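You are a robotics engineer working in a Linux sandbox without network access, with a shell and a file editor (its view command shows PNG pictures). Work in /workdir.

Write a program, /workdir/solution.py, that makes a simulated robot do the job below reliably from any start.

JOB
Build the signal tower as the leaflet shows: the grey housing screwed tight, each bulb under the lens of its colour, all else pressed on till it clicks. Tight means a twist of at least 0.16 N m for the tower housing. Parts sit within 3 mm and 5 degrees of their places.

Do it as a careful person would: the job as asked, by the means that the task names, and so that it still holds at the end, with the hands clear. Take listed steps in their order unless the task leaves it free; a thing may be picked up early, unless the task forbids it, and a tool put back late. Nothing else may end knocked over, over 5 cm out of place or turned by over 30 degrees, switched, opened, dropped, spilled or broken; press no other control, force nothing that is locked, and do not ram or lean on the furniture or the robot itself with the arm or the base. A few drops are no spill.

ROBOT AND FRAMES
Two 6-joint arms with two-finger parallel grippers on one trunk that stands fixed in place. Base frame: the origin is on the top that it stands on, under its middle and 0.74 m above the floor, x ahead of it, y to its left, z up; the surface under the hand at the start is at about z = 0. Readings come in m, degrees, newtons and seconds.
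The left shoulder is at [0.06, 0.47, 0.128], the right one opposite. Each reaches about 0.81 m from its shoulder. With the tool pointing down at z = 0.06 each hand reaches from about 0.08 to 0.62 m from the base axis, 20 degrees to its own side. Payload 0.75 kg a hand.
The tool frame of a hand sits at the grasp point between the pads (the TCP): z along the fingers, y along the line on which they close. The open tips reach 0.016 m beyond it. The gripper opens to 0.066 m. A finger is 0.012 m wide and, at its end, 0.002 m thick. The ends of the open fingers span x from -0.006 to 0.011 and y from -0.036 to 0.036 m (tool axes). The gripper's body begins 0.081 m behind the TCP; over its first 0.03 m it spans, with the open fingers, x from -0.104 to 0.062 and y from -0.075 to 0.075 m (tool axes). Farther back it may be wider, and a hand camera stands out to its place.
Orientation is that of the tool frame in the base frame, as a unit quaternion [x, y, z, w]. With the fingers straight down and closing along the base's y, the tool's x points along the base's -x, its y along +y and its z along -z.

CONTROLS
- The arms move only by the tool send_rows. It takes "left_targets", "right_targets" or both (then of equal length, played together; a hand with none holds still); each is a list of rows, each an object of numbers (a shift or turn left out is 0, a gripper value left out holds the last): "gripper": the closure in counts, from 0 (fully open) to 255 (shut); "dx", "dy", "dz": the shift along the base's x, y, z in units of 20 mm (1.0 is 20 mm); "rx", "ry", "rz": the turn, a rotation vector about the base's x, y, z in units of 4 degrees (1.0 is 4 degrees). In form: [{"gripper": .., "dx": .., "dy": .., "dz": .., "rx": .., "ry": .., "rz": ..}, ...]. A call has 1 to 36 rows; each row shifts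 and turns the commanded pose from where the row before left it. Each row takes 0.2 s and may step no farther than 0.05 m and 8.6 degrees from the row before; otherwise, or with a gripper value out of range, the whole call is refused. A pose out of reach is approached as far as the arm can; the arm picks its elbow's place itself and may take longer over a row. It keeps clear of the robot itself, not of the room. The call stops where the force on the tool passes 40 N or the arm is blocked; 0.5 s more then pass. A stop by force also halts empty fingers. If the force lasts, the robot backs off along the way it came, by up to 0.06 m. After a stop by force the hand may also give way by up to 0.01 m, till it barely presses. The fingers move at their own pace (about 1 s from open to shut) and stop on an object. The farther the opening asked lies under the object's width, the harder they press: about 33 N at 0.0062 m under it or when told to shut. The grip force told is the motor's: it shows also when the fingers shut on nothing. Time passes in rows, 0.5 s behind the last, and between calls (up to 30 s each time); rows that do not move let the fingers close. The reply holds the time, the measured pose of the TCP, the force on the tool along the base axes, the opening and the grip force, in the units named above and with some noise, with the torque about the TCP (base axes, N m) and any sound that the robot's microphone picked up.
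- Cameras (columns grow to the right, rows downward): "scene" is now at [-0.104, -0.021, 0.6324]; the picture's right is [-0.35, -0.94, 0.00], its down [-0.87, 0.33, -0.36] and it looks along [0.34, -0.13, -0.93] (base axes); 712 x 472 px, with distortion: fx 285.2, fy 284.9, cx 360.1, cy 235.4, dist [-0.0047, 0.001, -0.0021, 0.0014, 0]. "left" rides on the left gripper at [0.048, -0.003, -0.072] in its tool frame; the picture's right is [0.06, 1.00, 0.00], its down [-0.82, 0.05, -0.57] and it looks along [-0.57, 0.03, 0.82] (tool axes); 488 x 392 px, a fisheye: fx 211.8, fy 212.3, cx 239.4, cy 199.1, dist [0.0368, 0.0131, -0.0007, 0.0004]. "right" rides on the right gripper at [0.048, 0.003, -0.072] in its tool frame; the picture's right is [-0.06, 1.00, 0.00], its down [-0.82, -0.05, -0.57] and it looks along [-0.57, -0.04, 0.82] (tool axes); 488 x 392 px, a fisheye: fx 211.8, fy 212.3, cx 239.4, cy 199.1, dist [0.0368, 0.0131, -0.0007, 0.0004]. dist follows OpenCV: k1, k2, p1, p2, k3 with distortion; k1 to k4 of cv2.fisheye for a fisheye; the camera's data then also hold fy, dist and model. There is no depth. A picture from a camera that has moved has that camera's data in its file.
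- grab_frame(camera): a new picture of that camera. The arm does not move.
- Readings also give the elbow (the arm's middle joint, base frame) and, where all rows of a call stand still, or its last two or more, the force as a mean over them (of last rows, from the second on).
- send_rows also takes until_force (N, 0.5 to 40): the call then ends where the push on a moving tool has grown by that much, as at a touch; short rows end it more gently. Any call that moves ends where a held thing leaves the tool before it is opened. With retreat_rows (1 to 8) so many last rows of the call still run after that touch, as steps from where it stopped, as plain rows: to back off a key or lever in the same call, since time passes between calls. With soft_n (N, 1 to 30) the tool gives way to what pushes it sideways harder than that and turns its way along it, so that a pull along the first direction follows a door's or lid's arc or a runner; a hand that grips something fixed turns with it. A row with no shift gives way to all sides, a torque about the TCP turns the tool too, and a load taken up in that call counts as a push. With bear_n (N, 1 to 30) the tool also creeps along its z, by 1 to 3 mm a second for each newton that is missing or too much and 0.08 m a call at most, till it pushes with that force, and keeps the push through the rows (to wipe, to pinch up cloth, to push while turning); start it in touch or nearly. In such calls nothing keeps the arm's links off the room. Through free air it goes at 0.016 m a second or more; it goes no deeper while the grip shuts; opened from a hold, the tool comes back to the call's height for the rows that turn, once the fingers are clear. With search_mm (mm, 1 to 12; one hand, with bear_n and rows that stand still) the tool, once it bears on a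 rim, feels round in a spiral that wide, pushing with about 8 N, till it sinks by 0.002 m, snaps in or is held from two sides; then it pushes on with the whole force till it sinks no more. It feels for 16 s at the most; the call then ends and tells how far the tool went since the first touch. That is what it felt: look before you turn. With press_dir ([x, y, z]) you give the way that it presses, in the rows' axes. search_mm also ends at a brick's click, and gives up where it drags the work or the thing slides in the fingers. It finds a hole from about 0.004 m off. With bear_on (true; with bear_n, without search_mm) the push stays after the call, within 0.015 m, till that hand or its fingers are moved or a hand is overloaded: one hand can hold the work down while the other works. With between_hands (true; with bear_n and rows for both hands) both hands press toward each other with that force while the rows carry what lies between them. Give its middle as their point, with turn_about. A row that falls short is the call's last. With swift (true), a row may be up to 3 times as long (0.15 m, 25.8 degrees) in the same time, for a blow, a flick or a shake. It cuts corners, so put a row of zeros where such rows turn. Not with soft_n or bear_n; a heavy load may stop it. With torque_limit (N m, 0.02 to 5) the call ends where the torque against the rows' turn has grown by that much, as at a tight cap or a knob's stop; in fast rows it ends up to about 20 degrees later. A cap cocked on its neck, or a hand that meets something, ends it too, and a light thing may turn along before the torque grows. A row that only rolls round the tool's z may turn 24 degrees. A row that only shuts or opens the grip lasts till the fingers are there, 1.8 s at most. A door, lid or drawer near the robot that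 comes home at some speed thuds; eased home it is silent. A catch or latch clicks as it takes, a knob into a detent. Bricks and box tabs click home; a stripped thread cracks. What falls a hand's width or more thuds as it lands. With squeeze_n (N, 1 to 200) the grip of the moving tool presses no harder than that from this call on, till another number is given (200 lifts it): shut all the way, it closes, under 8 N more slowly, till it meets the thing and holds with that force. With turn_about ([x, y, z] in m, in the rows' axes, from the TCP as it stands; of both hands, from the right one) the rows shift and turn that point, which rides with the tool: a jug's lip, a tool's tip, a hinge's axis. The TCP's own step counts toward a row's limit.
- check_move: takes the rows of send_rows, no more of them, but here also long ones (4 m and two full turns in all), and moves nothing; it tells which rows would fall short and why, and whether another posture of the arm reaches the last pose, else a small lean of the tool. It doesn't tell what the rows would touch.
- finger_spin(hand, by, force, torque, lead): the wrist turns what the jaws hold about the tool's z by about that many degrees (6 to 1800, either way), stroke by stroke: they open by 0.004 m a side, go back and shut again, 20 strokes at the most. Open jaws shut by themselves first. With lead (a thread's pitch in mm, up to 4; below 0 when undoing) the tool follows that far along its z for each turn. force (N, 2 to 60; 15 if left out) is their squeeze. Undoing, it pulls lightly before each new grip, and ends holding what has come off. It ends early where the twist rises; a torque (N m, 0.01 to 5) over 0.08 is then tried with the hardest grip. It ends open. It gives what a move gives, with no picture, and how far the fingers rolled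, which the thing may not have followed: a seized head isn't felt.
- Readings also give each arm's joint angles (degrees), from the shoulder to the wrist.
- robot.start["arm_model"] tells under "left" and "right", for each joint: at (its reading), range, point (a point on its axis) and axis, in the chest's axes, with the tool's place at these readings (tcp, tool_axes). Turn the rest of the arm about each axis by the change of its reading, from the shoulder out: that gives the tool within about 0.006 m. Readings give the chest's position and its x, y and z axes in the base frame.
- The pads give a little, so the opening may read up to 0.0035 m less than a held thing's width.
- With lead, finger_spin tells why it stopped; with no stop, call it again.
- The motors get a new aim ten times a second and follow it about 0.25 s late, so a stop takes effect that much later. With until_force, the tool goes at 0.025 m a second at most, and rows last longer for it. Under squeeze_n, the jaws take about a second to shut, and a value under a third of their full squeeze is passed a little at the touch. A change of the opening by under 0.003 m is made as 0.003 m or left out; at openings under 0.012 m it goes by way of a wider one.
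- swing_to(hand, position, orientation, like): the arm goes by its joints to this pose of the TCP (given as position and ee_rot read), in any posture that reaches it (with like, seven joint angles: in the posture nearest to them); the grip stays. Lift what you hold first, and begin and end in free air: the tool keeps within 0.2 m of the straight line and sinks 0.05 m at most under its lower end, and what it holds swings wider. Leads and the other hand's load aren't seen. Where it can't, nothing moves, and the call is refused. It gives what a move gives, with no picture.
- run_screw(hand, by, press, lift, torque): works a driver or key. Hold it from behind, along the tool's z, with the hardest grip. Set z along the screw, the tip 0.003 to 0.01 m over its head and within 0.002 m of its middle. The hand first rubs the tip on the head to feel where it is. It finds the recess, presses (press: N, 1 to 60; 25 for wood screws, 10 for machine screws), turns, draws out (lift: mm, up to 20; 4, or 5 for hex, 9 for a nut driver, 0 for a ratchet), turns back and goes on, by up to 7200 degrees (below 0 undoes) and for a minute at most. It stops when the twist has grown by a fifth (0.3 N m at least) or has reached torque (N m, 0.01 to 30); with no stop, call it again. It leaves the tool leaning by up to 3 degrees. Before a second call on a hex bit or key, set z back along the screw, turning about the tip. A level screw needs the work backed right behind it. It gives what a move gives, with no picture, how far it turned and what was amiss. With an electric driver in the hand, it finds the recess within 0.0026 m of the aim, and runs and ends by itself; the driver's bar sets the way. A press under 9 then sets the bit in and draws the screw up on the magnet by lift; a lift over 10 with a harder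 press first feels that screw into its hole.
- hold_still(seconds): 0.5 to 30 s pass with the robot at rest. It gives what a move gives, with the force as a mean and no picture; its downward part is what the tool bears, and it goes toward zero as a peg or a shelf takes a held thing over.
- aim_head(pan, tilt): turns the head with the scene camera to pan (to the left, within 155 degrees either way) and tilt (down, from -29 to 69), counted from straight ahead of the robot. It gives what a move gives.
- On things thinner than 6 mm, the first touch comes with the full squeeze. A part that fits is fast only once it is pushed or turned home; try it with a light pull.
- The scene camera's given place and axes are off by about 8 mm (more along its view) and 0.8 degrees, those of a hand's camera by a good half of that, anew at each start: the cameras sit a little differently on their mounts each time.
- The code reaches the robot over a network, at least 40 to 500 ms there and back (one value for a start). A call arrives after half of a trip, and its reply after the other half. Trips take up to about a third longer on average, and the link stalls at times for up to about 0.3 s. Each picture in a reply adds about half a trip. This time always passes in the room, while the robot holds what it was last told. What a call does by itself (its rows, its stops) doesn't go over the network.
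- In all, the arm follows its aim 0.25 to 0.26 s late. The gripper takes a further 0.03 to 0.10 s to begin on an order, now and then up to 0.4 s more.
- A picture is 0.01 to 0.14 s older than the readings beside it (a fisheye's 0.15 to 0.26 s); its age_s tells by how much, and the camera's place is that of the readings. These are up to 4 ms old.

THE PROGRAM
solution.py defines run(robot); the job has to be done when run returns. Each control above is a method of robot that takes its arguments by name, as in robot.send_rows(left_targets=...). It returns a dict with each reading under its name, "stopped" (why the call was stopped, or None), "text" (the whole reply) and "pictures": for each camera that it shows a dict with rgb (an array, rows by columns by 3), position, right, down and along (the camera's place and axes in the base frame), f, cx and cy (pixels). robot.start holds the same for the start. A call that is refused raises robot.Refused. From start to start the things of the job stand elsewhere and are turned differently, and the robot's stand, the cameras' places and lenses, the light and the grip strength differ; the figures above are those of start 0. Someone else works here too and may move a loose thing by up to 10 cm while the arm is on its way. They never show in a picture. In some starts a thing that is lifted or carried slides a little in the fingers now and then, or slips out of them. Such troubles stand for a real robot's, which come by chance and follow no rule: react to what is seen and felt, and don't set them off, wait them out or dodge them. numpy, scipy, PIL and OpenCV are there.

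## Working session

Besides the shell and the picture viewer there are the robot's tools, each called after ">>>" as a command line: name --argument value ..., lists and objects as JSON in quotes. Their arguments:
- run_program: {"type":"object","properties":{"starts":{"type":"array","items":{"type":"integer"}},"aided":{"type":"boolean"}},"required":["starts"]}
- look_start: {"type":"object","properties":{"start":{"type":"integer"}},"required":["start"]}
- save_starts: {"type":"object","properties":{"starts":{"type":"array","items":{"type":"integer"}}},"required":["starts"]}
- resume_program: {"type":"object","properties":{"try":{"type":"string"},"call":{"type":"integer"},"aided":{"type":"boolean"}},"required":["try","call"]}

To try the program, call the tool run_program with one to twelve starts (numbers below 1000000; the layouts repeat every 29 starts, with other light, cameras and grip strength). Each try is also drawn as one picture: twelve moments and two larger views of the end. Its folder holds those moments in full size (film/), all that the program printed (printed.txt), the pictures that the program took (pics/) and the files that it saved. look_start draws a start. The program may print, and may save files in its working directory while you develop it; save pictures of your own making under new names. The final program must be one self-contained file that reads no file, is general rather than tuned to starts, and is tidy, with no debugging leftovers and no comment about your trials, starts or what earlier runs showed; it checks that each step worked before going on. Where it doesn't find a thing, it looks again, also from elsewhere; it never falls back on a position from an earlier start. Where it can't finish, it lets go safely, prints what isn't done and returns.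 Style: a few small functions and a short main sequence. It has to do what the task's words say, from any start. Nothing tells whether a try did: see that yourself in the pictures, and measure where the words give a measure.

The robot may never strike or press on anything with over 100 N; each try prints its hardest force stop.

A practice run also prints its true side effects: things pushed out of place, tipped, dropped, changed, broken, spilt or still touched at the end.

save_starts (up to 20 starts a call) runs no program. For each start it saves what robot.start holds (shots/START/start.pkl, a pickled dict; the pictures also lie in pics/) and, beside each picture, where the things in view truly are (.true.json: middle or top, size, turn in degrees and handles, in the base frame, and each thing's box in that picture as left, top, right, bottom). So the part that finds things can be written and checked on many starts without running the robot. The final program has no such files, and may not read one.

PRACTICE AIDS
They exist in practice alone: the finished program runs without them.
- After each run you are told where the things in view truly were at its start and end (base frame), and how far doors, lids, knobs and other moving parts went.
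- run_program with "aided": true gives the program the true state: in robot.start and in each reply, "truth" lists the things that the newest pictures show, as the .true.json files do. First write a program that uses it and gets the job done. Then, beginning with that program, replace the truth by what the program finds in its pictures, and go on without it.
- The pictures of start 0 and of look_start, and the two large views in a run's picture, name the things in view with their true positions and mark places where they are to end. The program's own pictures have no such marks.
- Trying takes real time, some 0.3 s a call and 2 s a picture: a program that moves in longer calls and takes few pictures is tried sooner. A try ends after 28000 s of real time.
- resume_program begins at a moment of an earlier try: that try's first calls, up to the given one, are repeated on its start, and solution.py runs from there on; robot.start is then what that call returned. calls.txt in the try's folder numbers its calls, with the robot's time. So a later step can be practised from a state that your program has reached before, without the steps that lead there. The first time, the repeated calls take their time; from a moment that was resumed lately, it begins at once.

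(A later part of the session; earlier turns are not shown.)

```bash
cd /workdir && cat src/i_job.py dev/tail.py dev/x4.py
```

```text
# ---------------------------------------------------------------- handling the parts

GRASP_SPREAD = [0.7 * MM, 0.3 * MM, 0.7 * MM, 0.7 * DEG, 1.5 * DEG, 0.7 * DEG]
ENGAGEMENT, ON_RIM = 0.0075, 0.0037
THREAD, PITCH = 0.007, 0.00175
SNUG, TIGHT = 0.25, 0.45


def spot(bench, arm, name, spread):
    """Looks at a loose part, which has to be about where it was."""
    world = bench.world
    world.loosen(name, flat_spread(spread, 30 * spread * (abs(world.pose(name).axis[2]) < 0.7)))
    if bench.look(arm).get(name, 0) < 0.65:
        if bench.pick_out([name], fallen=True):
            world.forget(name)
        raise Moved(f"the {name} is not where it was")


def between_pads(held):
    """Closing jaws centre a part and square it to their faces."""
    axis = unit(held.axis * [1, 0, 1])
    return Pose(held.p * [1, 0, 1], turn(np.cross(held.axis, axis)) @ held.R)


def check_hold(bench, arm, name):
    """Sees how the part sits in the fingers now."""
    if not arm.holds(name) or bench.look(arm).get(name, 0) < 0.5:
        raise Trouble(f"the {name} is not in the fingers as it should be")


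def fetch(bench, name, plan):
    arm, world = bench.arms[plan.hand], bench.world
    grasp = world.pose(name).inv @ plan.take
    bench.travel(arm, plan.take.moved(UP * HOVER), opening_for(name))
    for height, spread, within in ((0.028, 0.005, 0.003), (0, 0.001, 0.001)):
        spot(bench, arm, name, spread)
        take = off_table(world.pose(name) @ grasp, arm.opening)
        if apart(arm.tool.p, take.p) > 0.015:
            raise Moved(f"the {name} is not where it was")
        arm.settle(take.moved(UP * height), within)
    spot(bench, arm, name, 0.0003)
    held = between_pads(arm.tool.inv @ world.pose(name))
    arm.grip(0)
    world.put(name, held, np.zeros(6), arm.hand)
    world.loosen(name, GRASP_SPREAD, GRIP)
    arm.rise(HOVER)
    check_hold(bench, arm, name)


def tool_for(bench, name, place, like):
    """The tool pose, turned about like another, that puts the held part at place."""
    held = bench.world.local(name)
    axis = like.R @ held.axis
    R = turn(unit(np.cross(axis, place.axis)) * np.arccos(min(1, axis @ place.axis))) @ like.R
    return Pose(place.p - R @ held.p, R)


def set_down(bench, arm, name, place, like):
    """Puts the held part on the table."""
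    bench.travel(arm, like.moved(UP * HOVER))
    for height, within in ((0.012, 0.003), (0.001, 0.0015)):
        bench.look(arm)
        arm.settle(off_table(tool_for(bench, name, place, like), opening_for(name)).moved(UP * height), within)
    arm.grip(opening_for(name))
    bench.world.put(name, place, flat_spread(0.003, 0.1 * is_bulb(name)))
    arm.rise(HOVER)
    spot(bench, arm, name, 0.003)


def line_up(bench, name, plan, from_afar=True):
    """Brings the held part to just over its seat; gives the tool's pose with the part seated."""
    def over_seat(shift):
        return tool_for(bench, name, bench.seat(name), plan.leave).moved(shift)

    arm = bench.arms[plan.hand]
    if from_afar:
        aside = look_shift(name, plan.leave.R, plan.slant)
        bench.travel(arm, over_seat(aside + UP * 0.03))
        arm.move(over_seat(aside))
        check_hold(bench, arm, name)
        arm.move(over_seat(UP * lift_over_seat(name)))
    arm.settle(over_seat(UP * (ENGAGEMENT + 0.006)), 0.002)
    check_hold(bench, arm, name)
    arm.settle(over_seat(UP * (ENGAGEMENT + 0.002)), 0.0007)
    return over_seat(0)


def press_home(bench, name, plan):
    """Presses the held part on till it snaps in."""
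    arm = bench.arms[plan.hand]
    for attempt in range(2):
        seated = line_up(bench, name, plan, from_afar=attempt == 0)
        arm.heard = ""
        arm.feel_to(seated)
        if "snap" not in arm.heard and arm.tool.p[2] - seated.p[2] > ON_RIM:
            arm.seek_hole()
        for force in (15, 25, 35):
            if "snap" not in arm.heard:
                arm.press(force)
        arm.relax()
        if "snap" in arm.heard:
            return
        arm.rise(0.012)
    raise Trouble(f"the {name} does not snap in")


def twist_of(arm):
    return arm.reading("torque")[2]


def tighten(arm):
    """Turns on in small steps with the full grip; gives whether the housing came tight."""
    arm.grip(0)
    for _ in range(10):
        arm.roll(4 * DEG)
        if twist_of(arm) > TIGHT:
            return True
    return False


def regrip(arm, seated, roll, height):
    """Opens the hand and turns it back to a roll of the last joint, at a height over the seat."""
    arm.roll(roll - arm.angles[5], [{"gripper": 0}])
    goal = angles_for(arm.hand, seated.moved(UP * height))
    arm.move(chain(arm.hand, np.r_[goal[:5], roll])[0])


def screw_on(bench, name, plan):
    """Runs the housing down its thread, stroke by stroke, and tightens it."""
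    arm = bench.arms[plan.hand]
    seated = line_up(bench, name, plan)
    first, last = (end[5] for end in screw_sector(arm.hand, seated, bench.posts(arm, *bench.tower)))
    arm.feel_to(seated.moved(UP * (THREAD - 0.0025)))
    turns_made, tight = 0, False
    while not tight and turns_made < 1.5 * THREAD / PITCH:
        before = arm.angles[5]
        arm.grip(0, 14)
        snug = arm.roll(last - before, torque_limit=SNUG) or twist_of(arm) > SNUG
        turns_made += (arm.angles[5] - before) / (2 * np.pi)
        height = max(0, THREAD - PITCH * (turns_made + (last - first) / (2 * np.pi)))
        regrip(arm, seated, max(first, arm.angles[5] - 45 * DEG) if snug else first, height)
        tight = snug and tighten(arm)
    if tight and turns_made > 0.5 * THREAD / PITCH:
        return
    for _ in range(int((turns_made + 0.5) * 2 * np.pi / (last - first)) + 1):
        regrip(arm, seated, last, THREAD / 2)
        arm.grip(0)
        arm.roll(first - last)
    raise Trouble("the housing does not take the thread")


def sits_on_tower(bench, arm, name):
    """Looks whether the part is on top of the tower, from elsewhere too if need be."""
    bench.world.put_on_base(name, SEATS[name], [0.001, 0.001, 0.003, DEG, DEG, 0])
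    for seen in itertools.chain([bench.look(arm)], bench.looks_from_hand(arm, bench.seat(name).p, 2)):
        if seen.get(name, 0) > 0.55:
            return True
    bench.world.forget(name)
    return False


def leave_on_tower(bench, arm, name):
    arm.grip(opening_for(name))
    bench.world.forget(name)
    arm.rise(0.06)
    if not sits_on_tower(bench, arm, name) or bench.world.pose(name).p[2] > SEATS[name] + 0.003:
        raise Trouble(f"the {name} does not sit in its place")
    bench.tower.append(name)


def free_hand(bench, name, plan, origin):
    """After a mishap: backs off, and puts a part that is still held back where it came from."""
    arm = bench.arms[plan.hand]
    lost = bench.held_by(arm) and not arm.holds(name)
    over_tower = apart(arm.tool.p, bench.seat(name).p) < 0.03
    if lost:
        bench.world.forget(name)
    if arm.tool.p[2] < SEATS[name] * over_tower + 0.1:
        arm.rise(0.06, OPEN if lost else None)
    if bench.held_by(arm):
        set_down(bench, arm, name, origin, plan.take)
    elif lost and over_tower:
        sits_on_tower(bench, arm, name)


def add_part(bench, name):
    """Gets one part onto the tower, starting over after each mishap."""
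    failed, unfinished = [], None
    for _ in range(12):
        try:
            if unfinished:
                free_hand(bench, name, *unfinished)
            unfinished = None
            if name not in bench.world.holder:
                bench.find_with_hands(bench.find_with_head([name], fallen=True), fallen=True)
            bench.notice_moves()
            plan = bench.plan(name, failed)
            arm, unfinished = bench.arms[plan.hand], (plan, bench.world.pose(name))
            fetch(bench, name, plan)
            if plan.stage:
                set_down(bench, arm, name, plan.stage, plan.leave)
                unfinished = None
            else:
                (screw_on if name == "housing" else press_home)(bench, name, plan)
                return leave_on_tower(bench, arm, name)
        except Trouble as trouble:
            print(f"{name}: {trouble}; starting over")
            if unfinished and not isinstance(trouble, Moved):
                failed.append((plan.hand, plan.slant))
    raise Trouble(f"the {name} could not be fitted")


def clear_hands(bench):
    for arm in bench.arms.values():
        with suppress(Trouble):
            bench.park(arm)


def run(robot):
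    bench = Bench(robot)
    try:
        bench.survey()
        for name in SEATS:
            add_part(bench, name)
        print("The signal tower is built.")
    except (Trouble, robot.Refused) as trouble:
        print(f"Stopped: {trouble}. Not fitted: {', '.join(n for n in SEATS if n not in bench.tower)}.")
    clear_hands(bench)


# ================================================================ DEV TAIL
import pickle, os, time, sys, traceback
np.set_printoptions(precision=1, suppress=True, linewidth=200)
_out = None
def say(*a):
    global _out
    _out = _out or open('out.txt', 'w')
    print(*a, file=_out, flush=True)
def tname(n): return 'tower ' + n if n in ('housing', 'buzzer', 'cover') else n
def freeze(o):
    if isinstance(o, Pose): return ('__P', o.p.copy(), o.R.copy())
    if isinstance(o, Leaflet): return ('__L', *o)
    if isinstance(o, Plan): return ('__N', *map(freeze, o))
    if isinstance(o, dict): return {k: freeze(v) for k, v in o.items() if k not in ('robot', 'view', 'world', 'arms', 'pictures')}
    if isinstance(o, np.ndarray): return o.copy()
    if isinstance(o, list): return list(o)
    return o
def thaw(o):
    if isinstance(o, tuple) and o and isinstance(o[0], str):
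        if o[0] == '__P': return Pose(*o[1:])
        if o[0] == '__L': return Leaflet(*o[1:])
        if o[0] == '__N': return Plan(*map(thaw, o[1:]))
    if isinstance(o, dict): return {k: thaw(v) for k, v in o.items()}
    return o
class Spy:
    def __init__(s, robot):
        s.r, s.start, s.Refused, s.n, s.t, s.truth = robot, robot.start, robot.Refused, 0, 0, {}
    def __getattr__(s, name):
        def call(**kw):
            r = getattr(s.r, name)(**kw); s.n += 1; s.t = r.get('time_s', s.t); s.last = r
            if r.get('truth'):
                tr = r['truth']; tr = tr['things'] if isinstance(tr, dict) else tr
                s.truth = {t['name']: t for t in tr}
            extra = [l[:90] for l in r['text'].splitlines() if any(w in l.lower() for w in ('sound', 'click', 'thud', 'crack', 'heard', 'micro', 'felt', 'search', 'first touch'))]
            if name == 'send_rows':
                h = 'left' if 'left_targets' in kw else 'right'
                opt = {k: v for k, v in kw.items() if 'targets' not in k and v != 200}
                say(f"  #{s.n} t{s.t:.0f} {h[0]} {len(kw[h + '_targets'])}r {sys._getframe(3).f_code.co_name}<{sys._getframe(5).f_code.co_name}", opt or '', 'F', np.array(r[h + '_wrist_force']), 'Tz %.2f' % r[h + '_torque'][2], 'w %.1f' % (r[h + '_gripper_width'] * 1e3), (r['stopped'] or '')[:110], *extra)
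            elif extra: say('  #', s.n, name, *extra)
            return r
        return call
def state_of(b):
    return dict(bench=freeze(vars(b)), world=freeze(vars(b.world)), arms={h: freeze(vars(a)) for h, a in b.arms.items()}, n=b.robot.n)
def checkpoint(b, tag, **more):
    pickle.dump(dict(state_of(b), more=freeze(more)), open(f'ck_{tag}.pkl'.replace(' ', '_'), 'wb'))
    say(f'== checkpoint {tag} call {b.robot.n} t {b.robot.t:.0f} real {time.time() - _t0:.0f}')
def restore(robot, path):
    d = thaw(pickle.load(open(path, 'rb')))
    b = Bench.__new__(Bench); vars(b).update(d['bench']); b.robot = robot; robot.n = d['n']
    b.world = Map.__new__(Map); vars(b.world).update(d['world']); b.arms = {}
    for h, v in d['arms'].items():
        a = b.arms[h] = Arm.__new__(Arm); vars(a).update(v); a.robot, a.world = robot, b.world
    return b, d['more']
_look = Bench.look
def look(self, arm=None):
    before = state_of(self); c0 = time.process_time()
    seen = _look(self, arm); w = self.world; cam = arm.hand if arm else 'scene'
    pickle.dump(dict(before, camera=cam, picture=self.robot.last['pictures'][cam], after=freeze(vars(w)), truth=self.robot.truth), open(f'look_{self.robot.n:03d}.pkl', 'wb'))
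    def short(n): return ''.join(x[0] for x in n.split()) if ' ' in n else n[:3]
    def err(n):
        t = self.robot.truth.get(tname(n))
        if not t or n not in w.holder or not (w.holder[n] or n == FOCUS[0] or n == self.tower[-1]): return ''
        p = w.pose(n); return str((middle_of(n, p) - t['centre']) * 1e3) + 'tilt %.1f/%.1f' % (np.arccos(min(1, p.axis[2])) / DEG, t.get('tilt', -1))
    say(f"  #{self.robot.n} LOOK {cam} {time.process_time() - c0:.1f}s", *(f'{short(n)}:{s:.2f}{err(n)}' for n, s in seen.items()),
        *(f'| held {short(n)} {(w.local(n) @ (UP * GRIP_HEIGHTS[kind_of(n)])) * 1e3} sl {np.arctan2(w.local(n).axis[0], -w.local(n).axis[2]) / DEG:.1f} y {w.local(n).axis[1] / DEG:.1f} slip {self.slip[0]:.2f} {(self.slip[1] or 0) * 1e3:.1f}' for n in (self.held_by(arm) if arm else [])))
    return seen
Bench.look = look
MOVES = []
_send = Arm.send
def send(self, rows, **k):
    q0, cmd = self.world.angles[self.hand].copy(), angles_for(self.hand, self.command)
    r = _send(self, rows, **k)
    MOVES.append(dict(n=self.robot.n, who=sys._getframe(1).f_code.co_name, hand=self.hand, q0=q0, cmd=cmd, q=self.world.angles[self.hand].copy(), err=self.world.joint_error(self.hand), F=self.reading('wrist_force'), T=self.reading('torque'), stopped=r, rows=len(rows), w=self.opening, pulse=getattr(self, '_pulse', None)))
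    self._pulse = None
    pickle.dump(MOVES, open('moves.pkl', 'wb'))
    return r
Arm.send = send
_along = Arm.aims_along
def aims_along(self, paths, stride):
    aims, way = _along(self, paths, stride); self._pulse = (self.world.reading_for(self.hand, chain(self.hand, aims[-1])[0]), way, self.world.reading_for(self.hand, chain(self.hand, paths[-1][-1])[0]))
    return aims, way
Arm.aims_along = aims_along
_follow = Arm.follow
def follow(self, paths, *a, **k):
    try: _follow(self, paths, *a, **k)
    finally:
        g = paths[-1][-1]; m = chain(self.hand, g)[0].step_to(self.tool)
        say('      miss', m[:3] * 1e3, 'dq', np.round((self.angles - g) / DEG * 100).astype(int), 'q', np.round(g / DEG).astype(int), 'sync', SYNC.pop() if SYNC else '')
Arm.follow = follow
_plan = Bench.plan
def plan(self, name, failed):
    FOCUS[0] = name; c0 = time.process_time(); p = _plan(self, name, failed)
    say(f'PLAN {name} at', self.world.pose(name).p * 1e3, p.hand, p.slant, 'cost %.1f' % p.cost, p.stage and p.stage.p * 1e3, f'{time.process_time() - c0:.1f}s'); return p
Bench.plan = plan
FOCUS = [None]; _t0 = time.time()
def show_map(b):
    for h in b.arms: say(h, 'joint err', b.world.joint_error(h) / DEG, 'mount', b.world.state[b.world.slots[h]][:3] * 1e3, 'foot', b.world.state[b.world.slots[h + ' foot']] * 1e3, 'flange', b.world.state[b.world.slots[h + ' flange']][:3] * 1e3)
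    say('base', b.world.pose('base').p * 1e3, 'leaflet', b.leaflet and b.leaflet.middle * 1e3)

SYNC = []
_learn = Arm.learn_lag
def learn_lag(self, *a):
    c = self.command; _learn(self, *a); d = c.step_to(self.command)
    if np.linalg.norm(d[:3]) > 0.0007 or np.linalg.norm(d[3:]) > 0.3 * DEG: SYNC.append(np.r_[d[:3] * 1e3, d[3:] / DEG])
Arm.learn_lag = learn_lag
SEATED = [None]
_line_up = line_up
def line_up(bench, name, plan, **k):
    st = SEATED[0] = _line_up(bench, name, plan, **k); checkpoint(bench, name + ' over', plan=plan, st=st); return st
def _at(f):
    def g(self, *a, **k):
        r = f(self, *a, **k); d = SEATED[0].step_to(self.tool); say('      at', d[:3] * 1e3, d[3:] / DEG, f.__name__, a if f.__name__ == 'press' else ''); return r
    return g
Arm.press, Arm.feel_to, Arm.seek_hole = _at(Arm.press), _at(Arm.feel_to), _at(Arm.seek_hole)
_add = add_part
def add_part(bench, name):
    checkpoint(bench, name); _add(bench, name)
_print = print
def print(*a, **k):
    _print(*a, **k)
    if not k: say('PRINT', *a)
_run = run
def resume(robot, path, name):
    b, more = restore(Spy(robot), path); names = list(SEATS)
    try:
        for n in names[names.index(name):]: add_part(b, n)
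    except Trouble as e: print('Stopped', e)
    clear_hands(b)
def run(robot):
    try: _run(Spy(robot))
    except Exception: say(traceback.format_exc()); raise
    say('END real %.0f' % (time.time() - _t0))
def feet(b, tag=''):
    b.robot.grab_frame(camera='scene'); T = b.robot.truth; base = b.world.pose('base').p
    say('   FEET', tag, ' '.join(f"{n.replace('tower ', '')}:{t['foot_top_z'][0] * 1e3:.0f}/{t.get('tilt')}" for n, t in T.items() if apart(t['centre'], base) < 0.02 and 'bulb' not in n))
def at(arm):
    d = SEATED[0].step_to(arm.tool); say('      at', d[:3] * 1e3, d[3:] / DEG, 'mean', arm.reply.get(arm.hand + '_mean force'), 'T', arm.reading('torque') * 10)
def run(robot):
    b, more = restore(Spy(robot), '/workdir/runs/016_start4/ck_cover_over.pkl'); plan, st = more['plan'], more['st']; SEATED[0] = st
    arm = b.arms[plan.hand]
    arm.feel_to(st.moved(UP * 0.003)); feet(b, 'feel')
    for f in (8, 15, 22):
        arm.send([{}] * 10, bear_n=f, soft_n=1, press_dir=[0, 0, -1]); at(arm); feet(b, 'bear %d' % f)
    say(arm.reply['text'][-500:])
    arm.send([{}] * 3); at(arm)
    arm.send([{}] * 8, bear_n=3, soft_n=1, press_dir=[0, 0, 1]); at(arm); feet(b, 'pull')
    arm.send([{}] * 10, bear_n=22, soft_n=1, press_dir=[0, 0, -1]); at(arm); feet(b, 'bear')
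    arm.grip(OPEN); at(arm); feet(b, 'open')
```

```bash
cd /workdir && cat src/f_plan.py src/h_bench.py
```

```text
# ---------------------------------------------------------------- planning

FINGER_TIP = np.array([[8, 0, 16.2], [-1.5, 0, 15.5]]) * MM
GRIP_HEIGHTS = {"housing": 0.028, "lens": 0.025, "buzzer": 0.015, "cover": 0.0095, "bulb": 0.019}
SLANTS = np.array([0, 15, -15, 30, -30, 45, -45, 52, -52, 58, -58, 70, -70, 90, -90, 110, -110,
                   128, -128, 180])
AZIMUTHS = turns(np.arange(0, 360, 15)[:, None] * DEG * UP)
HOVER = 0.075

Option = namedtuple("Option", "cost tool")
Plan = namedtuple("Plan", "cost hand slant take leave stage")


def kind_of(name):
    return name.split()[-1]


def opening_for(name):
    return 0.03 if is_bulb(name) else OPEN


def grip_pose(name, slant):
    """A part in the tool frame, its axis slanted from the fingers by so many degrees."""
    R = turn([0, np.pi - slant * DEG, 0])
    middle = GRIP * [0.2, 1, 1] if name == "housing" and slant == 0 else GRIP
    return Pose(middle - R[:, 2] * GRIP_HEIGHTS[kind_of(name)], R)


def off_table(tool, opening):
    """Raises a tool pose till the fingertips clear the table."""
    lowest = (tool @ FINGER_TIP)[:, 2].min() - abs(tool.R[2, 1]) * opening / 2
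    return tool.moved(UP * max(0, 0.0015 - lowest))


def part_post(name, pose):
    middle, upright = middle_of(name, pose), abs(pose.axis[2]) > 0.9
    radius = radius_of(name) if upright else np.hypot(radius_of(name), height_of(name) / 2)
    if name == "base":
        return [*middle[:2], 0.03, 0, height_of(name)]
    return [*middle[:2], radius, 0, middle[2] + (height_of(name) / 2 if upright else radius_of(name))]


def lift_over_seat(name):
    """How far over its seat a part is clear of the tower, and of a bulb on it."""
    return 0.052 if kind_of(name) == "lens" else 0.03


def look_shift(name, R, slant):
    """From the seat to where the camera sees the tower past the part in the hand."""
    back = -unit(R[..., 0] * [1, 1, 0]) * np.clip(0.055 + 0.0009 * np.asarray(slant), 0.01, 0.055)[..., None]
    return back + UP * lift_over_seat(name)


def clearance(hand, angles, posts, opening, load=()):
    centres, radii = arm_balls(hand, angles, opening, load)
    low, high = centres.min((0, 1)) - 0.1, centres.max((0, 1)) + 0.1
    near = (posts[:, :2] + posts[:, 2:3] > low[:2]).all(1) & (posts[:, :2] - posts[:, 2:3] < high[:2]).all(1)
    over_table = (centres[..., 2] - radii)[:, radii > 0.012].min(1)
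    return np.minimum(gap_to(posts[near], centres, radii), over_table + 0.01)


def awkwardness(hand, tools, shifts, posts, opening):
    """A cost for each tool pose with its shifted stations; infinite where one is out of bounds."""
    angles = np.array([angles_for(hand, Pose(tools.p + shift, tools.R)) for shift in shifts])
    room = joint_room(angles).min(0)
    usable = (room > 0) & (np.ptp(angles, axis=0).max(-1) < 70 * DEG)
    gap = np.zeros(len(room))
    if usable.any():
        gaps = clearance(hand, angles[:, usable].reshape(-1, 6), posts, opening)
        gap[usable] = gaps.reshape(len(shifts), -1).min(0)
    cost = 3 * np.maximum(1 - gap / 0.03, 0) ** 2 + 4 * np.maximum(1 - gap / 0.006, 0) ** 2
    cost += np.clip(1 - room / (15 * DEG), 0, 1) ** 2 + 0.1 * abs(angles[0][:, [3, 5]]).sum(-1)
    return np.where(usable & (gap > -0.002), cost, np.inf), angles[0]


def options(hand, name, pose, posts, on_tower=False, near=None):
    """For each slant, the best tool pose in which this hand holds the part at pose."""
    grips = [grip_pose(name, slant).inv for slant in SLANTS]
    R = np.concatenate([pose.R @ AZIMUTHS @ grip.R for grip in grips])
    p = np.concatenate([pose.p + pose.R @ AZIMUTHS @ grip.p for grip in grips])
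    fit = (R[:, 2, 2] < -0.5) & (abs(R[:, 2, 1]) < 0.3)
    tools, slants = Pose(p[fit], R[fit]), np.repeat(SLANTS, len(AZIMUTHS))[fit]
    if not fit.any():
        return {}
    shifts = [0, UP * HOVER]
    if on_tower:
        shifts = [0, UP * lift_over_seat(name), look_shift(name, tools.R, slants)]
    cost, angles = awkwardness(hand, tools, shifts, posts, opening_for(name))
    cost += 0.6 * (1 - tools.R[:, 2, 2] ** 2) + 20 * tools.R[:, 2, 1] ** 2
    if near is not None:
        cost += 0.1 * abs(angles - near).max(-1)
    order = [k for k in np.argsort(-cost) if np.isfinite(cost[k])]
    return {slants[k]: Option(cost[k], Pose(tools.p[k], tools.R[k])) for k in order}


def screw_sector(hand, tool, posts):
    """The widest range of the last joint in which the hand turns freely at this pose."""
    angles = np.tile(angles_for(hand, tool), (67, 1))
    angles[:, 5] = np.linspace(-165, 165, 67) * DEG
    free = (clearance(hand, angles, posts, OPEN) > 0.006) & (joint_room(angles) > 0)
    edges = np.flatnonzero(np.diff(np.r_[0, free, 0])).reshape(-1, 2)
    first, last = max(edges, key=np.ptp, default=(0, 1))
    return angles[first], angles[last - 1]


def screw_options(hand, seat, posts):
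    """The housing is held straight, at the start of the longest stroke."""
    first, last = screw_sector(hand, seat @ grip_pose("housing", 0).inv, posts)
    tool, stroke = chain(hand, first)[0], last[5] - first[5]
    shifts = [0, UP * lift_over_seat("housing")]
    cost = awkwardness(hand, Pose([tool.p], [tool.R]), shifts, posts, OPEN)[0][0]
    if stroke < 40 * DEG or not np.isfinite(cost):
        return {}
    return {0: Option(min(cost, 1) + 2 * max(0, np.pi / stroke - 1), tool)}


def best_pair(takes, leaves, stage=None):
    """The cheapest hand and slant that serve at both ends; each is a dict of options by hand."""
    plans = [Plan(take.cost + leaves[hand][slant].cost, hand, slant, take.tool, leaves[hand][slant].tool, stage)
             for hand in takes for slant, take in takes[hand].items() if slant in leaves[hand]]
    return min(plans, key=lambda plan: plan.cost, default=Plan(np.inf, *[None] * 5))


def free_spots(posts, count):
    """Spots well apart from each other and from all things, where a part may be put down."""
    spots = grid(np.arange(0.14, 0.43, 0.02), np.arange(-0.34, 0.35, 0.02), [0.01])
    gaps = gap_to(posts, spots[:, None], 0)
    merit = np.minimum(gaps, 0.11) - 0.1 * abs(spots[:, 1])
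    chosen = []
    for k in np.argsort(-merit):
        if gaps[k] > 0.05 and all(apart(spots[k], spot) > 0.07 for spot in chosen):
            chosen.append(spots[k])
    return chosen[:count]


def plan_move(name, pose, seat, posts, off_tower, angles, failed=()):
    """How to bring a part to its seat: at once, or by way of a better pose on the table."""
    takes = {hand: options(hand, name, pose, posts[hand], near=angles[hand]) for hand in posts}
    for hand, slant in failed:
        if slant in takes[hand]:
            takes[hand][slant] = Option(takes[hand][slant].cost + 1, takes[hand][slant].tool)
    seats = {hand: screw_options(hand, seat, off_tower[hand]) if name == "housing"
             else options(hand, name, seat, off_tower[hand], True) for hand in posts}
    best = best_pair(takes, seats)
    for spot in free_spots(posts["left"], 10):
        stages = [standing(spot)]
        if is_bulb(name) or pose.axis[2] < -0.7:
            stages = [lying(name, spot, heading) for heading in np.arange(0, 360, 30) * DEG]
        for stage in stages:
            if best.cost < 3.2:
                return best
            there = {hand: options(hand, name, stage, posts[hand]) for hand in posts}
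            first = best_pair(takes, there, stage)
            cost = first.cost + best_pair(there, seats).cost + 1.5
            best = min(best, first._replace(cost=cost), key=lambda plan: plan.cost)
    return best


def between(corners, step):
    legs = [np.linspace(a, b, int(abs(b - a).max() / step) + 2) for a, b in zip(corners, corners[1:])]
    return np.vstack(legs)


def route(hand, start, goal, posts, opening, load):
    """Corners of a clear way through the joints' space, or None."""
    def clear(corners):
        path = between(corners, 4 * DEG)
        from_ends = abs(path[:, None] - [start, goal]).max(-1)
        needed = np.minimum(0.026, (at_ends - 0.004 + 0.03 * from_ends).min(-1))
        return (clearance(hand, path, posts, opening, load) > needed).all()

    at_ends = clearance(hand, np.array([start, goal]), posts, opening, load)
    if clear([start, goal]):
        return [start, goal]
    random, ways = np.random.default_rng(0), []
    for size in np.linspace(0.3, 1.8, 500):
        shares = np.sort(random.uniform(-0.2, 1.2, (2, 1)), axis=0).clip(0, 1)
        detour = (random.normal(size=(2, 6)) * [8, 6, 12, 10, 12, 10] - [0, 16, 0, 0, 0, 0]) * DEG * size
        vias = np.clip(start + shares * (goal - start) + detour, *JOINT_LIMITS)
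        if clear([vias[0], vias[0]]) and clear([vias[1], vias[1]]) and clear([start, *vias, goal]):
            ways.append([start, *vias, goal])
            if len(ways) == 3:
                break
    return min(ways, key=lambda way: len(between(way, DEG)), default=None)


def viewpoints(hand, target, posts, count):
    """Tool poses, unlike each other, from which the hand's camera sees target."""
    R = np.concatenate([AZIMUTHS @ turn([0, np.pi + lean * DEG, 0]) for lean in (-35, -15, 5, 25)])
    tools = Pose(target - R @ [0.02, 0, 0.16], R)
    cost, angles = awkwardness(hand, tools, [0, UP * -0.03], posts, OPEN)
    chosen = []
    while len(chosen) < count and cost.min() < 5:
        best = cost.argmin()
        chosen.append(Pose(tools.p[best], R[best]))
        cost += 2 * np.exp(-np.linalg.norm(angles - angles[best], axis=1) ** 2)
    return chosen


# ---------------------------------------------------------------- the robot at its bench

# The height of each part's foot in the finished tower, in the order of the leaflet.
SEATS = {"housing": 0.022, "green bulb": 0.06, "green lens": 0.062, "yellow bulb": 0.1,
         "yellow lens": 0.102, "red bulb": 0.14, "red lens": 0.142, "buzzer": 0.182, "cover": 0.208}
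SEARCH_ORDER = ["green lens", "yellow lens", "red lens", "housing", "buzzer", "cover", "base",
                "green bulb", "yellow bulb", "red bulb"]
SEARCH_SPOTS = [(0.08, 0.17), (0.3, 0.1), (0.3, 0.3), (0.35, 0.5)]
PARK = np.array([0, -25, 110, 0, 95, 0]) * DEG


class Bench:
    """The two arms, the cameras, and what they have found out about the table."""

    def __init__(self, robot):
        self.robot, self.world = robot, Map(robot.start)
        self.arms = {hand: Arm(robot, self.world, hand) for hand in SHOULDERS}
        self.tower, self.block, self.pan = ["base"], [], None
        self.view = self.world.view("scene", robot.start["pictures"]["scene"])
        self.leaflet = find_leaflet(self.view)

    def other(self, arm):
        return next(other for other in self.arms.values() if other is not arm)

    def held_by(self, arm):
        return [name for name, holder in self.world.holder.items() if holder == arm.hand]

    def posts(self, arm, *but):
        """All that this arm has to keep clear of, with the other arm parked."""
        posts = robot_posts() + self.block + (leaflet_posts(self.leaflet) if self.leaflet else [])
        posts += [part_post(name, pose) for name, pose in self.world.parts(*but, *self.held_by(arm))]
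        centres, radii = arm_balls(self.other(arm).hand, PARK)
        return np.array(posts + [[x, y, r, z - r, z + r] for (x, y, z), r in zip(centres[0], radii)])

    def go(self, arm, goal, opening=None):
        load = [[*middle_of(name, self.world.local(name)), 1.1 * radius_of(name) + 0.005]
                for name in self.held_by(arm)]
        corners = route(arm.hand, arm.angles, goal, self.posts(arm), max(arm.opening, opening or 0), load)
        if corners is None:
            raise Trouble(f"there is no clear way for the {arm.hand} arm")
        arm.follow([np.linspace(a, b, 40) for a, b in zip(corners, corners[1:])], opening)

    def park(self, *arms):
        for arm in arms:
            if abs(arm.angles - PARK).max() > 8 * DEG:
                self.go(arm, PARK)

    def travel(self, arm, tool, opening=None):
        self.park(self.other(arm))
        self.go(arm, angles_for(arm.hand, tool), opening)

    def look(self, arm=None):
        """Takes a picture with a hand's or the head's camera; gives how well each part matches."""
        camera = arm.hand if arm else "scene"
        picture = self.robot.grab_frame(camera=camera)["pictures"][camera]
        self.view = self.world.view(camera, picture, arm.opening if arm else OPEN)
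        for name in self.held_by(arm) if arm else []:
            self.slip = self.world.follow_slip(self.view, name, 8)
        return self.world.observe(camera, self.view, bool(arm) and arm.opening > OPEN - 0.0005)

    def look_from_head(self, pan=0):
        if pan != self.pan:
            self.robot.aim_head(pan=pan, tilt=65)
        self.pan = pan
        return self.look()

    def looks_from_hand(self, arm, target, count):
        """Looks at a place from several sides, one after the other."""
        for tool in viewpoints(arm.hand, target, self.posts(arm), count):
            self.travel(arm, tool, OPEN)
            yield self.look(arm)

    def pick_out(self, names, fallen=False, around=None):
        """Hunts for parts in the newest picture and puts them on the map; gives those not found."""
        missing = []
        for name in names:
            score, pose = hunt(self.view, name, self.world.parts(name), self.leaflet, fallen, around)
            if score > 0.6:
                turnable = name == "base" or abs(pose.axis[2]) < 0.7
                self.world.put(name, pose, flat_spread(0.03, 0.3 * turnable))
            else:
                missing.append(name)
        if len(missing) < len(names):
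            self.world.observe(self.view.camera, self.view)
        return missing

    def find_with_head(self, names, fallen=False):
        self.park(*self.arms.values())
        for pan in (0, 50, -50):
            if names:
                self.look_from_head(pan)
                names = self.pick_out(names, fallen)
            if pan == 0 and not self.block:
                self.leaflet, self.block = find_leaflet(self.view) or self.leaflet, find_block(self.view)
        return names

    def find_with_hands(self, names, fallen=False):
        for arm in self.arms.values():
            for x, y in SEARCH_SPOTS:
                spot = np.array([x, np.copysign(y, SHOULDERS[arm.hand][1]), 0.05])
                for _ in self.looks_from_hand(arm, spot, 1) if names else ():
                    names = self.pick_out(names, fallen)
        if names:
            raise Trouble(f"the {names[0]} is nowhere to be seen")

    def survey(self):
        """Finds all parts and calibrates both arms on them."""
        for hand in self.arms:
            self.world.find_mount(hand, self.robot.start["pictures"][hand])
        missing = self.find_with_head(SEARCH_ORDER)
        self.find_with_hands([name for name in missing if name == "base"])
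        missing = [name for name in missing if name != "base"]
        for arm in self.arms.values():
            places = np.array([pose.p for _, pose in self.world.parts()])
            own = places[np.argsort(apart(places.T, SHOULDERS[arm.hand]))[:5]]
            for target in (own.mean(0), self.world.pose("base").p):
                for _ in self.looks_from_hand(arm, target, 2):
                    missing = self.pick_out(missing)
        self.find_with_hands(missing)

    def notice_moves(self):
        """Loose parts that the head's camera should show but doesn't have been moved."""
        seen = self.look_from_head()
        for name, pose in self.world.parts(*self.tower, *seen):
            if outline(self.view, name, pose, self.world.parts(name))[1] > 0.7:
                self.pick_out([name], around=pose.p)

    def seat(self, name):
        return Pose([*self.world.pose("base").p[:2], SEATS[name]])

    def plan(self, name, failed):
        arms = self.arms.items()
        plan = plan_move(name, self.world.pose(name), self.seat(name),
                         {hand: self.posts(arm, name) for hand, arm in arms},
                         {hand: self.posts(arm, name, *self.tower) for hand, arm in arms},
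                         {hand: arm.angles for hand, arm in arms}, failed)
        if plan.hand is None:
            raise Trouble(f"no hand can get at the {name}")
        return plan
```

```bash
cd /workdir && cat src/d_map.py src/e_survey.py
```

```text
# ---------------------------------------------------------------- where everything is

def twists(pivot, R):
    """Turns a shift and a turn about pivot, given in the axes R, into those about the origin."""
    return np.block([[R, np.cross(pivot, R.T).T], [np.zeros((3, 3)), R]])


def flat_spread(shift, rotation=0.0):
    return [shift, shift, 0, 0, 0, rotation]


class Map:
    """One Kalman filter for the joints' errors, the cameras' mounts and the parts' poses.

    Each has a slot of six numbers. A held part's pose is kept in the frame of its tool."""

    JOINT_SPREAD = np.array([1.2, 1.2, 1.2, 3, 3, 3]) * DEG
    DRIFT_SPREAD = np.array([0.02, 0.025, 0.025, 0.04, 0.04, 0.04]) * DEG

    def __init__(self, start):
        kinds = ("", " foot", " joints", " drift", " flange")
        names = [*SHAPES, "scene", *(hand + kind for hand in SHOULDERS for kind in kinds)]
        self.slots = {name: slice(6 * k, 6 * k + 6) for k, name in enumerate(names)}
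        self.state, self.cover = np.zeros(6 * len(names)), np.zeros((6 * len(names),) * 2)
        self.rest, self.holder, self.angles, self.looked_at = {}, {}, {}, {}
        self.reset("scene", [0.008, 0.008, 0.012] + [DEG] * 3, Pose())
        for hand in SHOULDERS:
            tool = tool_reading(start, hand)
            self.angles[hand] = self.looked_at[hand] = angles_for(hand, tool)
            self.reset(hand, [0.005] * 3 + [0.005] * 3, tool.inv @ camera_pose(start["pictures"][hand]))
            self.reset(hand + " foot", [0.003] * 3 + [0.005, 0.005, 0], Pose(SHOULDERS[hand]))
            self.reset(hand + " flange", [0.0012] * 3 + [0] * 3, Pose())
            self.reset(hand + " joints", self.JOINT_SPREAD)
            self.reset(hand + " drift", self.DRIFT_SPREAD)

    def reset(self, name, spread, pose=None):
        slot = self.slots[name]
        self.state[slot] = self.cover[slot] = self.cover[:, slot] = 0
        self.rest[name] = pose
        self.loosen(name, spread)

    def loosen(self, name, spread, pivot=None):
        """Allows for shifts, and for turns about the thing's origin or about pivot."""
        moves = np.diag(spread)
        if pivot is not None:
            moves = twists(pivot - self.local(name).p, np.eye(3)) @ moves
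        self.cover[self.slots[name], self.slots[name]] += moves @ moves.T

    def put(self, name, pose, spread, holder=None):
        self.reset(name, spread, pose)
        self.holder[name] = holder

    def put_on_base(self, name, height, spread):
        """The part shares the base's place, and what is unsure about it."""
        self.put(name, Pose([*self.pose("base").p[:2], height]), np.zeros(6))
        own, base = (np.arange(2) + self.slots[n].start for n in (name, "base"))
        self.cover[own] = self.cover[base]
        self.cover[:, own] = self.cover[:, base]
        self.loosen(name, spread)

    def forget(self, name):
        self.holder.pop(name, None)

    def local(self, name):
        return self.rest[name].moved(*self.state[self.slots[name]].reshape(2, 3))

    def joint_error(self, hand):
        return self.state[self.slots[hand + " joints"]] + self.state[self.slots[hand + " drift"]]

    def foot(self, hand):
        return self.local(hand + " foot") @ Pose(-SHOULDERS[hand])

    def tool(self, hand):
        wrist = chain(hand, self.angles[hand] + self.joint_error(hand))[0]
        return self.foot(hand) @ wrist @ self.local(hand + " flange")

    def reading_for(self, hand, tool):
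        """The joints' readings at which the tool truly has this pose."""
        wrist = self.foot(hand).inv @ tool @ self.local(hand + " flange").inv
        return angles_for(hand, wrist) - self.joint_error(hand)

    def pose(self, name):
        return self.tool(self.holder[name]) @ self.local(name) if self.holder[name] else self.local(name)

    def parts(self, *but):
        return [(name, self.pose(name)) for name in self.holder if name not in but]

    def view(self, camera, picture, opening=OPEN):
        if camera == "scene":
            self.head = camera_pose(picture)
            view = View(camera, picture, self.camera_pose(camera))
            for hand, angles in self.angles.items():
                centres, radii = arm_balls(hand, angles)
                view.hide_balls(centres[0], radii)
            return view
        self.angles[camera] = angles_for(camera, camera_pose(picture) @ self.rest[camera].inv)
        self.let_drift(camera)
        view = View(camera, picture, self.camera_pose(camera))
        view.hide_fingers(self.tool(camera), opening)
        return view

    def carrier(self, camera):
        return self.head if camera == "scene" else self.tool(camera)

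    def camera_pose(self, camera):
        return self.carrier(camera) @ self.local(camera)

    def let_drift(self, hand):
        """What a picture told about the joints holds the less, the farther they have moved."""
        kept = np.exp(-0.05 - np.linalg.norm(self.angles[hand] - self.looked_at[hand]))
        slot = self.slots[hand + " drift"]
        self.state[slot] *= kept
        self.cover[slot] *= kept
        self.cover[:, slot] *= kept
        self.loosen(hand + " drift", self.DRIFT_SPREAD * np.sqrt(1 - kept ** 2))
        self.looked_at[hand] = self.angles[hand]

    def slopes(self, camera, view, name, edges):
        """Pixels that the edges of a part, or of the fingers, move for each number of the state."""
        moves = sensitivity(view, edges)
        slopes = np.zeros((len(moves), len(self.state)))
        axes = self.carrier(camera).R
        slopes[:, self.slots[camera]] = -moves @ twists(view.pose.p, axes)
        rides = name == "fingers" or self.holder[name]
        if name != "fingers":
            slopes[:, self.slots[name]] = moves @ twists(self.pose(name).p, axes if rides else np.eye(3))
        if camera != "scene" and not rides:
            slopes[:, self.slots[camera + " foot"]] = -moves @ twists(SHOULDERS[camera], np.eye(3))
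            slopes[:, self.slots[camera + " flange"]] = -moves @ twists(self.tool(camera).p, axes)
            by_joint = jacobian(camera, self.angles[camera] + self.joint_error(camera), np.zeros(3))
            for kind in (" joints", " drift"):
                slopes[:, self.slots[camera + kind]] = -moves @ by_joint
        return slopes

    def correct(self, state, cover, slopes, offsets, weights):
        """Joins an earlier state with offsets measured from the present one."""
        weighted = slopes.T * weights
        self.cover = np.linalg.solve(np.eye(len(state)) + cover @ weighted @ slopes, cover)
        self.cover = (self.cover + self.cover.T) / 2
        self.state = state + self.cover @ weighted @ (offsets + slopes @ (self.state - state))

    def lock_on(self, camera, view, name):
        """Looks for a part as far as it may be off, and moves the state to what is found."""
        pose, others = self.pose(name), self.parts(name)
        middle = np.tile(middle_of(name, pose), (2, 1))
        pixels = view.project(middle)
        slopes = self.slopes(camera, view, name, Edges(middle, pixels, np.eye(2)))
        span = min(60, 3 * np.sqrt(np.diag(slopes @ self.cover @ slopes.T).max()) + 2)
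        score, pose = search(view, name, pose, span, others, (0.93, 1, 1.07) if span > 15 else (1,))
        if span > 8 and score > 0.3:
            score, pose = search(view, name, pose, 4, others, (0.96, 1, 1.04))
        if score < 0.5:
            return False
        offsets = view.project(middle_of(name, pose)) - pixels[0]
        self.correct(self.state, self.cover, slopes, offsets, np.full(2, 0.5))
        view.pose = self.camera_pose(camera)
        return True

    def edges_of(self, camera, view, name):
        if name == "fingers":
            return finger_outline(view, self.tool(camera), OPEN)
        if self.holder[name]:
            return outline(view, name, self.pose(name), spacing=3, held=True)[0]
        return outline(view, name, self.pose(name), self.parts(name), 4 if view.fisheye else 2)[0]

    def fit(self, camera, view, names, state, cover):
        """Fits the edges of the named things; gives how well each then matches."""
        trust, bloom = (25, 0.25) if view.fisheye else (8, 0.7)
        for reach in (4, 3, 2, 2):
            slopes, offsets, weights, scores = [], [], [], {}
            for name in names:
                edges = self.edges_of(camera, view, name)
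                if len(edges.points) < 5:
                    scores[name] = 0
                    continue
                offset, clear = measure(view, edges, reach)
                weight = trust * clear / (1 + (3 * offset / reach) ** 2) / max(15, len(offset))
                rows = np.c_[self.slopes(camera, view, name, edges), offset]
                if name != "fingers":
                    # Blur and shade make all of a part's edges look a little wider or narrower.
                    share = 1 - (1 + bloom ** 2 * weight.sum()) ** -0.5
                    rows -= share * weight @ rows / (weight.sum() + 1e-9)
                slopes.append(rows[:, :-1])
                offsets.append(rows[:, -1])
                weights.append(weight)
                scores[name] = match(view, edges, edges.pixels[:, None])[0]
            if slopes:
                self.correct(state, cover, np.vstack(slopes), np.hstack(offsets), np.hstack(weights))
                view.pose = self.camera_pose(camera)
        return scores

    def observe(self, camera, view, fingers=False):
        """Learns from a picture; gives the names of the things that it shows where expected."""
        def rank(name):
            return "lens" not in name, np.linalg.norm(self.pose(name).p - view.pose.p)

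        state, cover = self.state.copy(), self.cover.copy()
        names = [name for name in sorted(self.holder, key=rank)
                 if self.holder[name] in (None, camera) and (camera == "scene" or rank(name)[1] < 0.42)]
        names = [name for name in names if self.holder[name] or self.lock_on(camera, view, name)]
        names += ["fingers"] * fingers
        while names:
            scores = self.fit(camera, view, names, state, cover)
            if min(scores.values()) >= 0.5:
                return scores
            names.remove(min(scores, key=scores.get))
        self.state, self.cover = state, cover
        view.pose = self.camera_pose(camera)
        return {}

    def follow_slip(self, view, name, reach):
        """Looks whether a held part has slid or swung between the pads, and goes along with it."""
        tool, held = self.tool(self.holder[name]), self.local(name)
        sight = unit((GRIP - tool.inv @ view.pose.p) * [1, 0, 1])
        slides = grid(np.arange(-reach, reach + 0.1, 0.5), np.arange(-reach, reach + 0.1)) * MM
        shifts = slides @ [np.cross(sight, [0, 1, 0]), sight]
        best = -np.inf, 0, held
        for swing in np.arange(-reach, reach + 0.1) * 3 * DEG:
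            trial = Pose(GRIP, turn([0, swing, 0])) @ held.moved(-GRIP)
            edges = outline(view, name, tool @ trial, held=True)[0]
            if len(edges.points) > 10:
                slips = np.hypot(np.hypot(*slides.T), 0.02 * swing)
                scores = match(view, edges, view.project(edges.points[:, None] + shifts @ tool.R.T), 1.2)
                scores -= 8 * slips + 0.5 * np.sqrt(np.hypot(slides[:, 1], 0.03 * swing))
                k = scores.argmax()
                best = max(best, (scores[k], slips[k], trial.moved(shifts[k])), key=lambda found: found[0])
        _, slip, pose = best
        self.rest[name], self.state[self.slots[name]] = pose, 0
        self.loosen(name, np.array([1, 0, 1, 0, 25, 0]) * (0.3 * MM + 0.6 * slip), GRIP)
        return best[:2]

    def find_mount(self, hand, picture):
        """Finds where the camera really sits, from the open fingers in its picture."""
        state, cover = self.state.copy(), self.cover.copy()
        view, tool = View(hand, picture, self.camera_pose(hand)), self.tool(hand)
        edges = finger_outline(view, tool, OPEN)
        shifts = grid(*[np.arange(-16, 16.1, 1.6) * MM] * 3)
        scores = match(view, edges, view.project(edges.points[:, None] - shifts @ tool.R.T), 2.5)
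        self.state[self.slots[hand]][:3] += shifts[scores.argmax()]
        view.pose = self.camera_pose(hand)
        return self.fit(hand, view, ["fingers"], state, cover)["fingers"]


# ---------------------------------------------------------------- finding things

Leaflet = namedtuple("Leaflet", "middle along back half_width")
KEY_COLOURS = {"base": ("black", "grey"), "housing": ("black", "grey"), "buzzer": ("black", "grey"),
               "cover": ("white", "ivory"), "yellow bulb": ("yellow", "brass", "wood")}


def largest_patch(mask, closing):
    mask = cv2.morphologyEx(mask, cv2.MORPH_CLOSE, np.ones((closing, closing), np.uint8))
    count, labels, stats, _ = cv2.connectedComponentsWithStats(mask)
    return labels == 1 + stats[1:, cv2.CC_STAT_AREA].argmax() if count > 1 else mask > 0


def find_leaflet(view):
    """The line on which the leaflet's lower edge stands, or None."""
    rows, columns = np.indices(view.hidden.shape)
    coarse = view.on_plane(np.c_[columns[::4, ::4].ravel(), rows[::4, ::4].ravel()], 0)
    ahead = ((coarse[:, 0] > 0.25) & (abs(coarse[:, 1]) < 0.8)).reshape(rows[::4, ::4].shape)
    patch = largest_patch(view.mask_of("white", "ivory") * ahead[rows // 4, columns // 4], 3)
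    if patch.sum() < 1500:
        return None
    used = np.flatnonzero(patch.any(0))
    foot = view.on_plane(np.c_[used, (rows * patch).max(0)[used]], 0)[:, :2]
    best = np.zeros(1, bool), None
    for angle in np.arange(-40, 40.1) * DEG:
        back = np.array([np.cos(angle), np.sin(angle)])
        near = abs((foot @ back)[:, None] - foot @ back) < 0.005
        best = max(best, (near[near.sum(1).argmax()], back), key=lambda b: b[0].sum())
    foot, back = foot[best[0]], best[1]
    along = np.array([-back[1], back[0]])
    ends = (foot @ along).min(), (foot @ along).max()
    middle = back * np.median(foot @ back) + along * np.mean(ends)
    return Leaflet(middle, along, back, 0.21 + max(0, 0.42 - np.ptp(ends)) / 2)


def leaflet_posts(leaflet):
    sideways = np.linspace(-1, 1, 13) * (leaflet.half_width - 0.02)
    return [[*(leaflet.middle + leaflet.along * s + leaflet.back * (0.035 + 0.5 * z)), 0.04, 0, z + 0.055]
            for s in sideways for z in np.arange(5) * 0.055]


def find_block(view):
    """Posts that fill the wooden block; none if it does not show."""
    mask = cv2.morphologyEx(view.mask_of("wood"), cv2.MORPH_OPEN, np.ones((3, 3), np.uint8))
    if len(rows):
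        spots = view.on_plane(np.c_[columns, rows], 0.016)
        mask[rows, columns] = (spots[:, 0] < 0.6) & (abs(spots[:, 1]) < 0.6)
    rows, columns = np.nonzero(largest_patch(mask, 5))
    if len(rows) < 150:
        return []
    spots = view.on_plane(np.c_[columns, rows], 0.016)[:, :2]
    along = np.linalg.eigh(np.cov(spots.T))[1][:, 1]
    return [[*(spots.mean(0) + along * s), 0.025, 0, 0.017] for s in np.linspace(-0.052, 0.052, 5)]


def robot_posts():
    """The mast, which leans back, and the arms' feet."""
    posts = [[0, 0, 0.046, 0, 0.02], [0, 0, 0.04, 0, 0.12]]
    posts += [[-0.3 * (z - 0.1), 0, 0.032, z, z + 0.06] for z in np.arange(0.1, 0.6, 0.06)]
    for x, y, _ in SHOULDERS.values():
        posts += [[x, y, 0.108, 0, 0.02], [x, y, 0.085, 0, 0.17], [x - 0.13, y, 0.07, 0, 0.08]]
    return posts


def rest_poses(name, spot, fallen):
    """How a part may rest over a spot on the table."""
    if name == "base":
        return [standing(spot).moved(0, UP * a) for a in np.arange(0, 120, 20) * DEG]
    sides = [lying(name, spot, a) for a in np.arange(0, 360, 24) * DEG]
    if is_bulb(name):
        return sides
    return [standing(spot)] + ([upside_down(name, spot)] + sides) * fallen


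def likely_pixels(view, name, tile):
    """A grid over the patches that have the part's colour and about its size."""
    def opened(mask, width):
        size = max(1, int(width * view.focal[0] / view.pose.p[2]))
        return cv2.morphologyEx(mask, cv2.MORPH_OPEN, np.ones((size, size), np.uint8))
    mask = view.mask_of(*KEY_COLOURS.get(name, name.split()[:1]))
    least, most = (0.004, 0.016) if name == "base" or is_bulb(name) else (0.008, 0.075)
    mask = cv2.dilate(opened(mask - opened(mask, most + 0.01 * is_bulb(name)), least), np.ones((tile, tile)))
    pixels = grid(np.arange(0, mask.shape[1], tile), np.arange(0, mask.shape[0], tile))
    return pixels[mask[pixels[:, 1], pixels[:, 0]] > 0]


def hunt(view, name, others, leaflet, fallen=False, around=None):
    """The best score and pose of a part on the table, anywhere in the view or around a place."""
    tile = 10 if is_bulb(name) else 20
    pixels = likely_pixels(view, name, tile)
    if not len(pixels):
        return 0, None
    height = 0.008 if name == "base" else min(height_of(name) / 2, radius_of(name))
    spots = view.on_plane(pixels, height)
    free = (spots[:, 0] > -0.2) & (spots[:, 0] < 0.68) & (abs(spots[:, 1]) < 0.7)
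    if around is not None:
        free &= apart(spots.T, around) < 0.14
    if leaflet:
        offset = spots[:, :2] - leaflet.middle
        free &= (offset @ leaflet.back < 0) | (abs(offset @ leaflet.along) > leaflet.half_width + 0.15)
    taken = [(middle_of(n, p), radius_of(n)) for n, p in others]
    for place, radius in taken + [(post, post[2]) for post in robot_posts() if post[3] == 0]:
        free &= apart(spots.T, place) > radius
    trials = [search(view, name, pose, tile / 2 + 1 + 4 * (name == "base"))
              for spot in spots[free] for pose in rest_poses(name, spot, fallen)]
    best = 0, None
    for score, pose in sorted(trials, key=lambda trial: -trial[0])[:8]:
        score, pose = search(view, name, on_table(view, name, pose), 2, others)
        if score > best[0] and all(apart(middle_of(name, pose), place) > radius + radius_of(name) / 2
                                   for place, radius in taken):
            score *= min(1, colour_match(view, outline(view, name, pose, others)[0]) / 0.7)
            best = max(best, (score, on_table(view, name, pose)), key=lambda trial: trial[0])
    return best


def on_table(view, name, pose):
    """Slides a part along the line of sight till it rests on the table."""
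    middle = middle_of(name, pose)
    height = height_of(name) / 2 if abs(pose.axis[2]) > 0.7 else radius_of(name)
    return pose.moved(view.on_plane(view.project(middle), height)[0] - middle)
```

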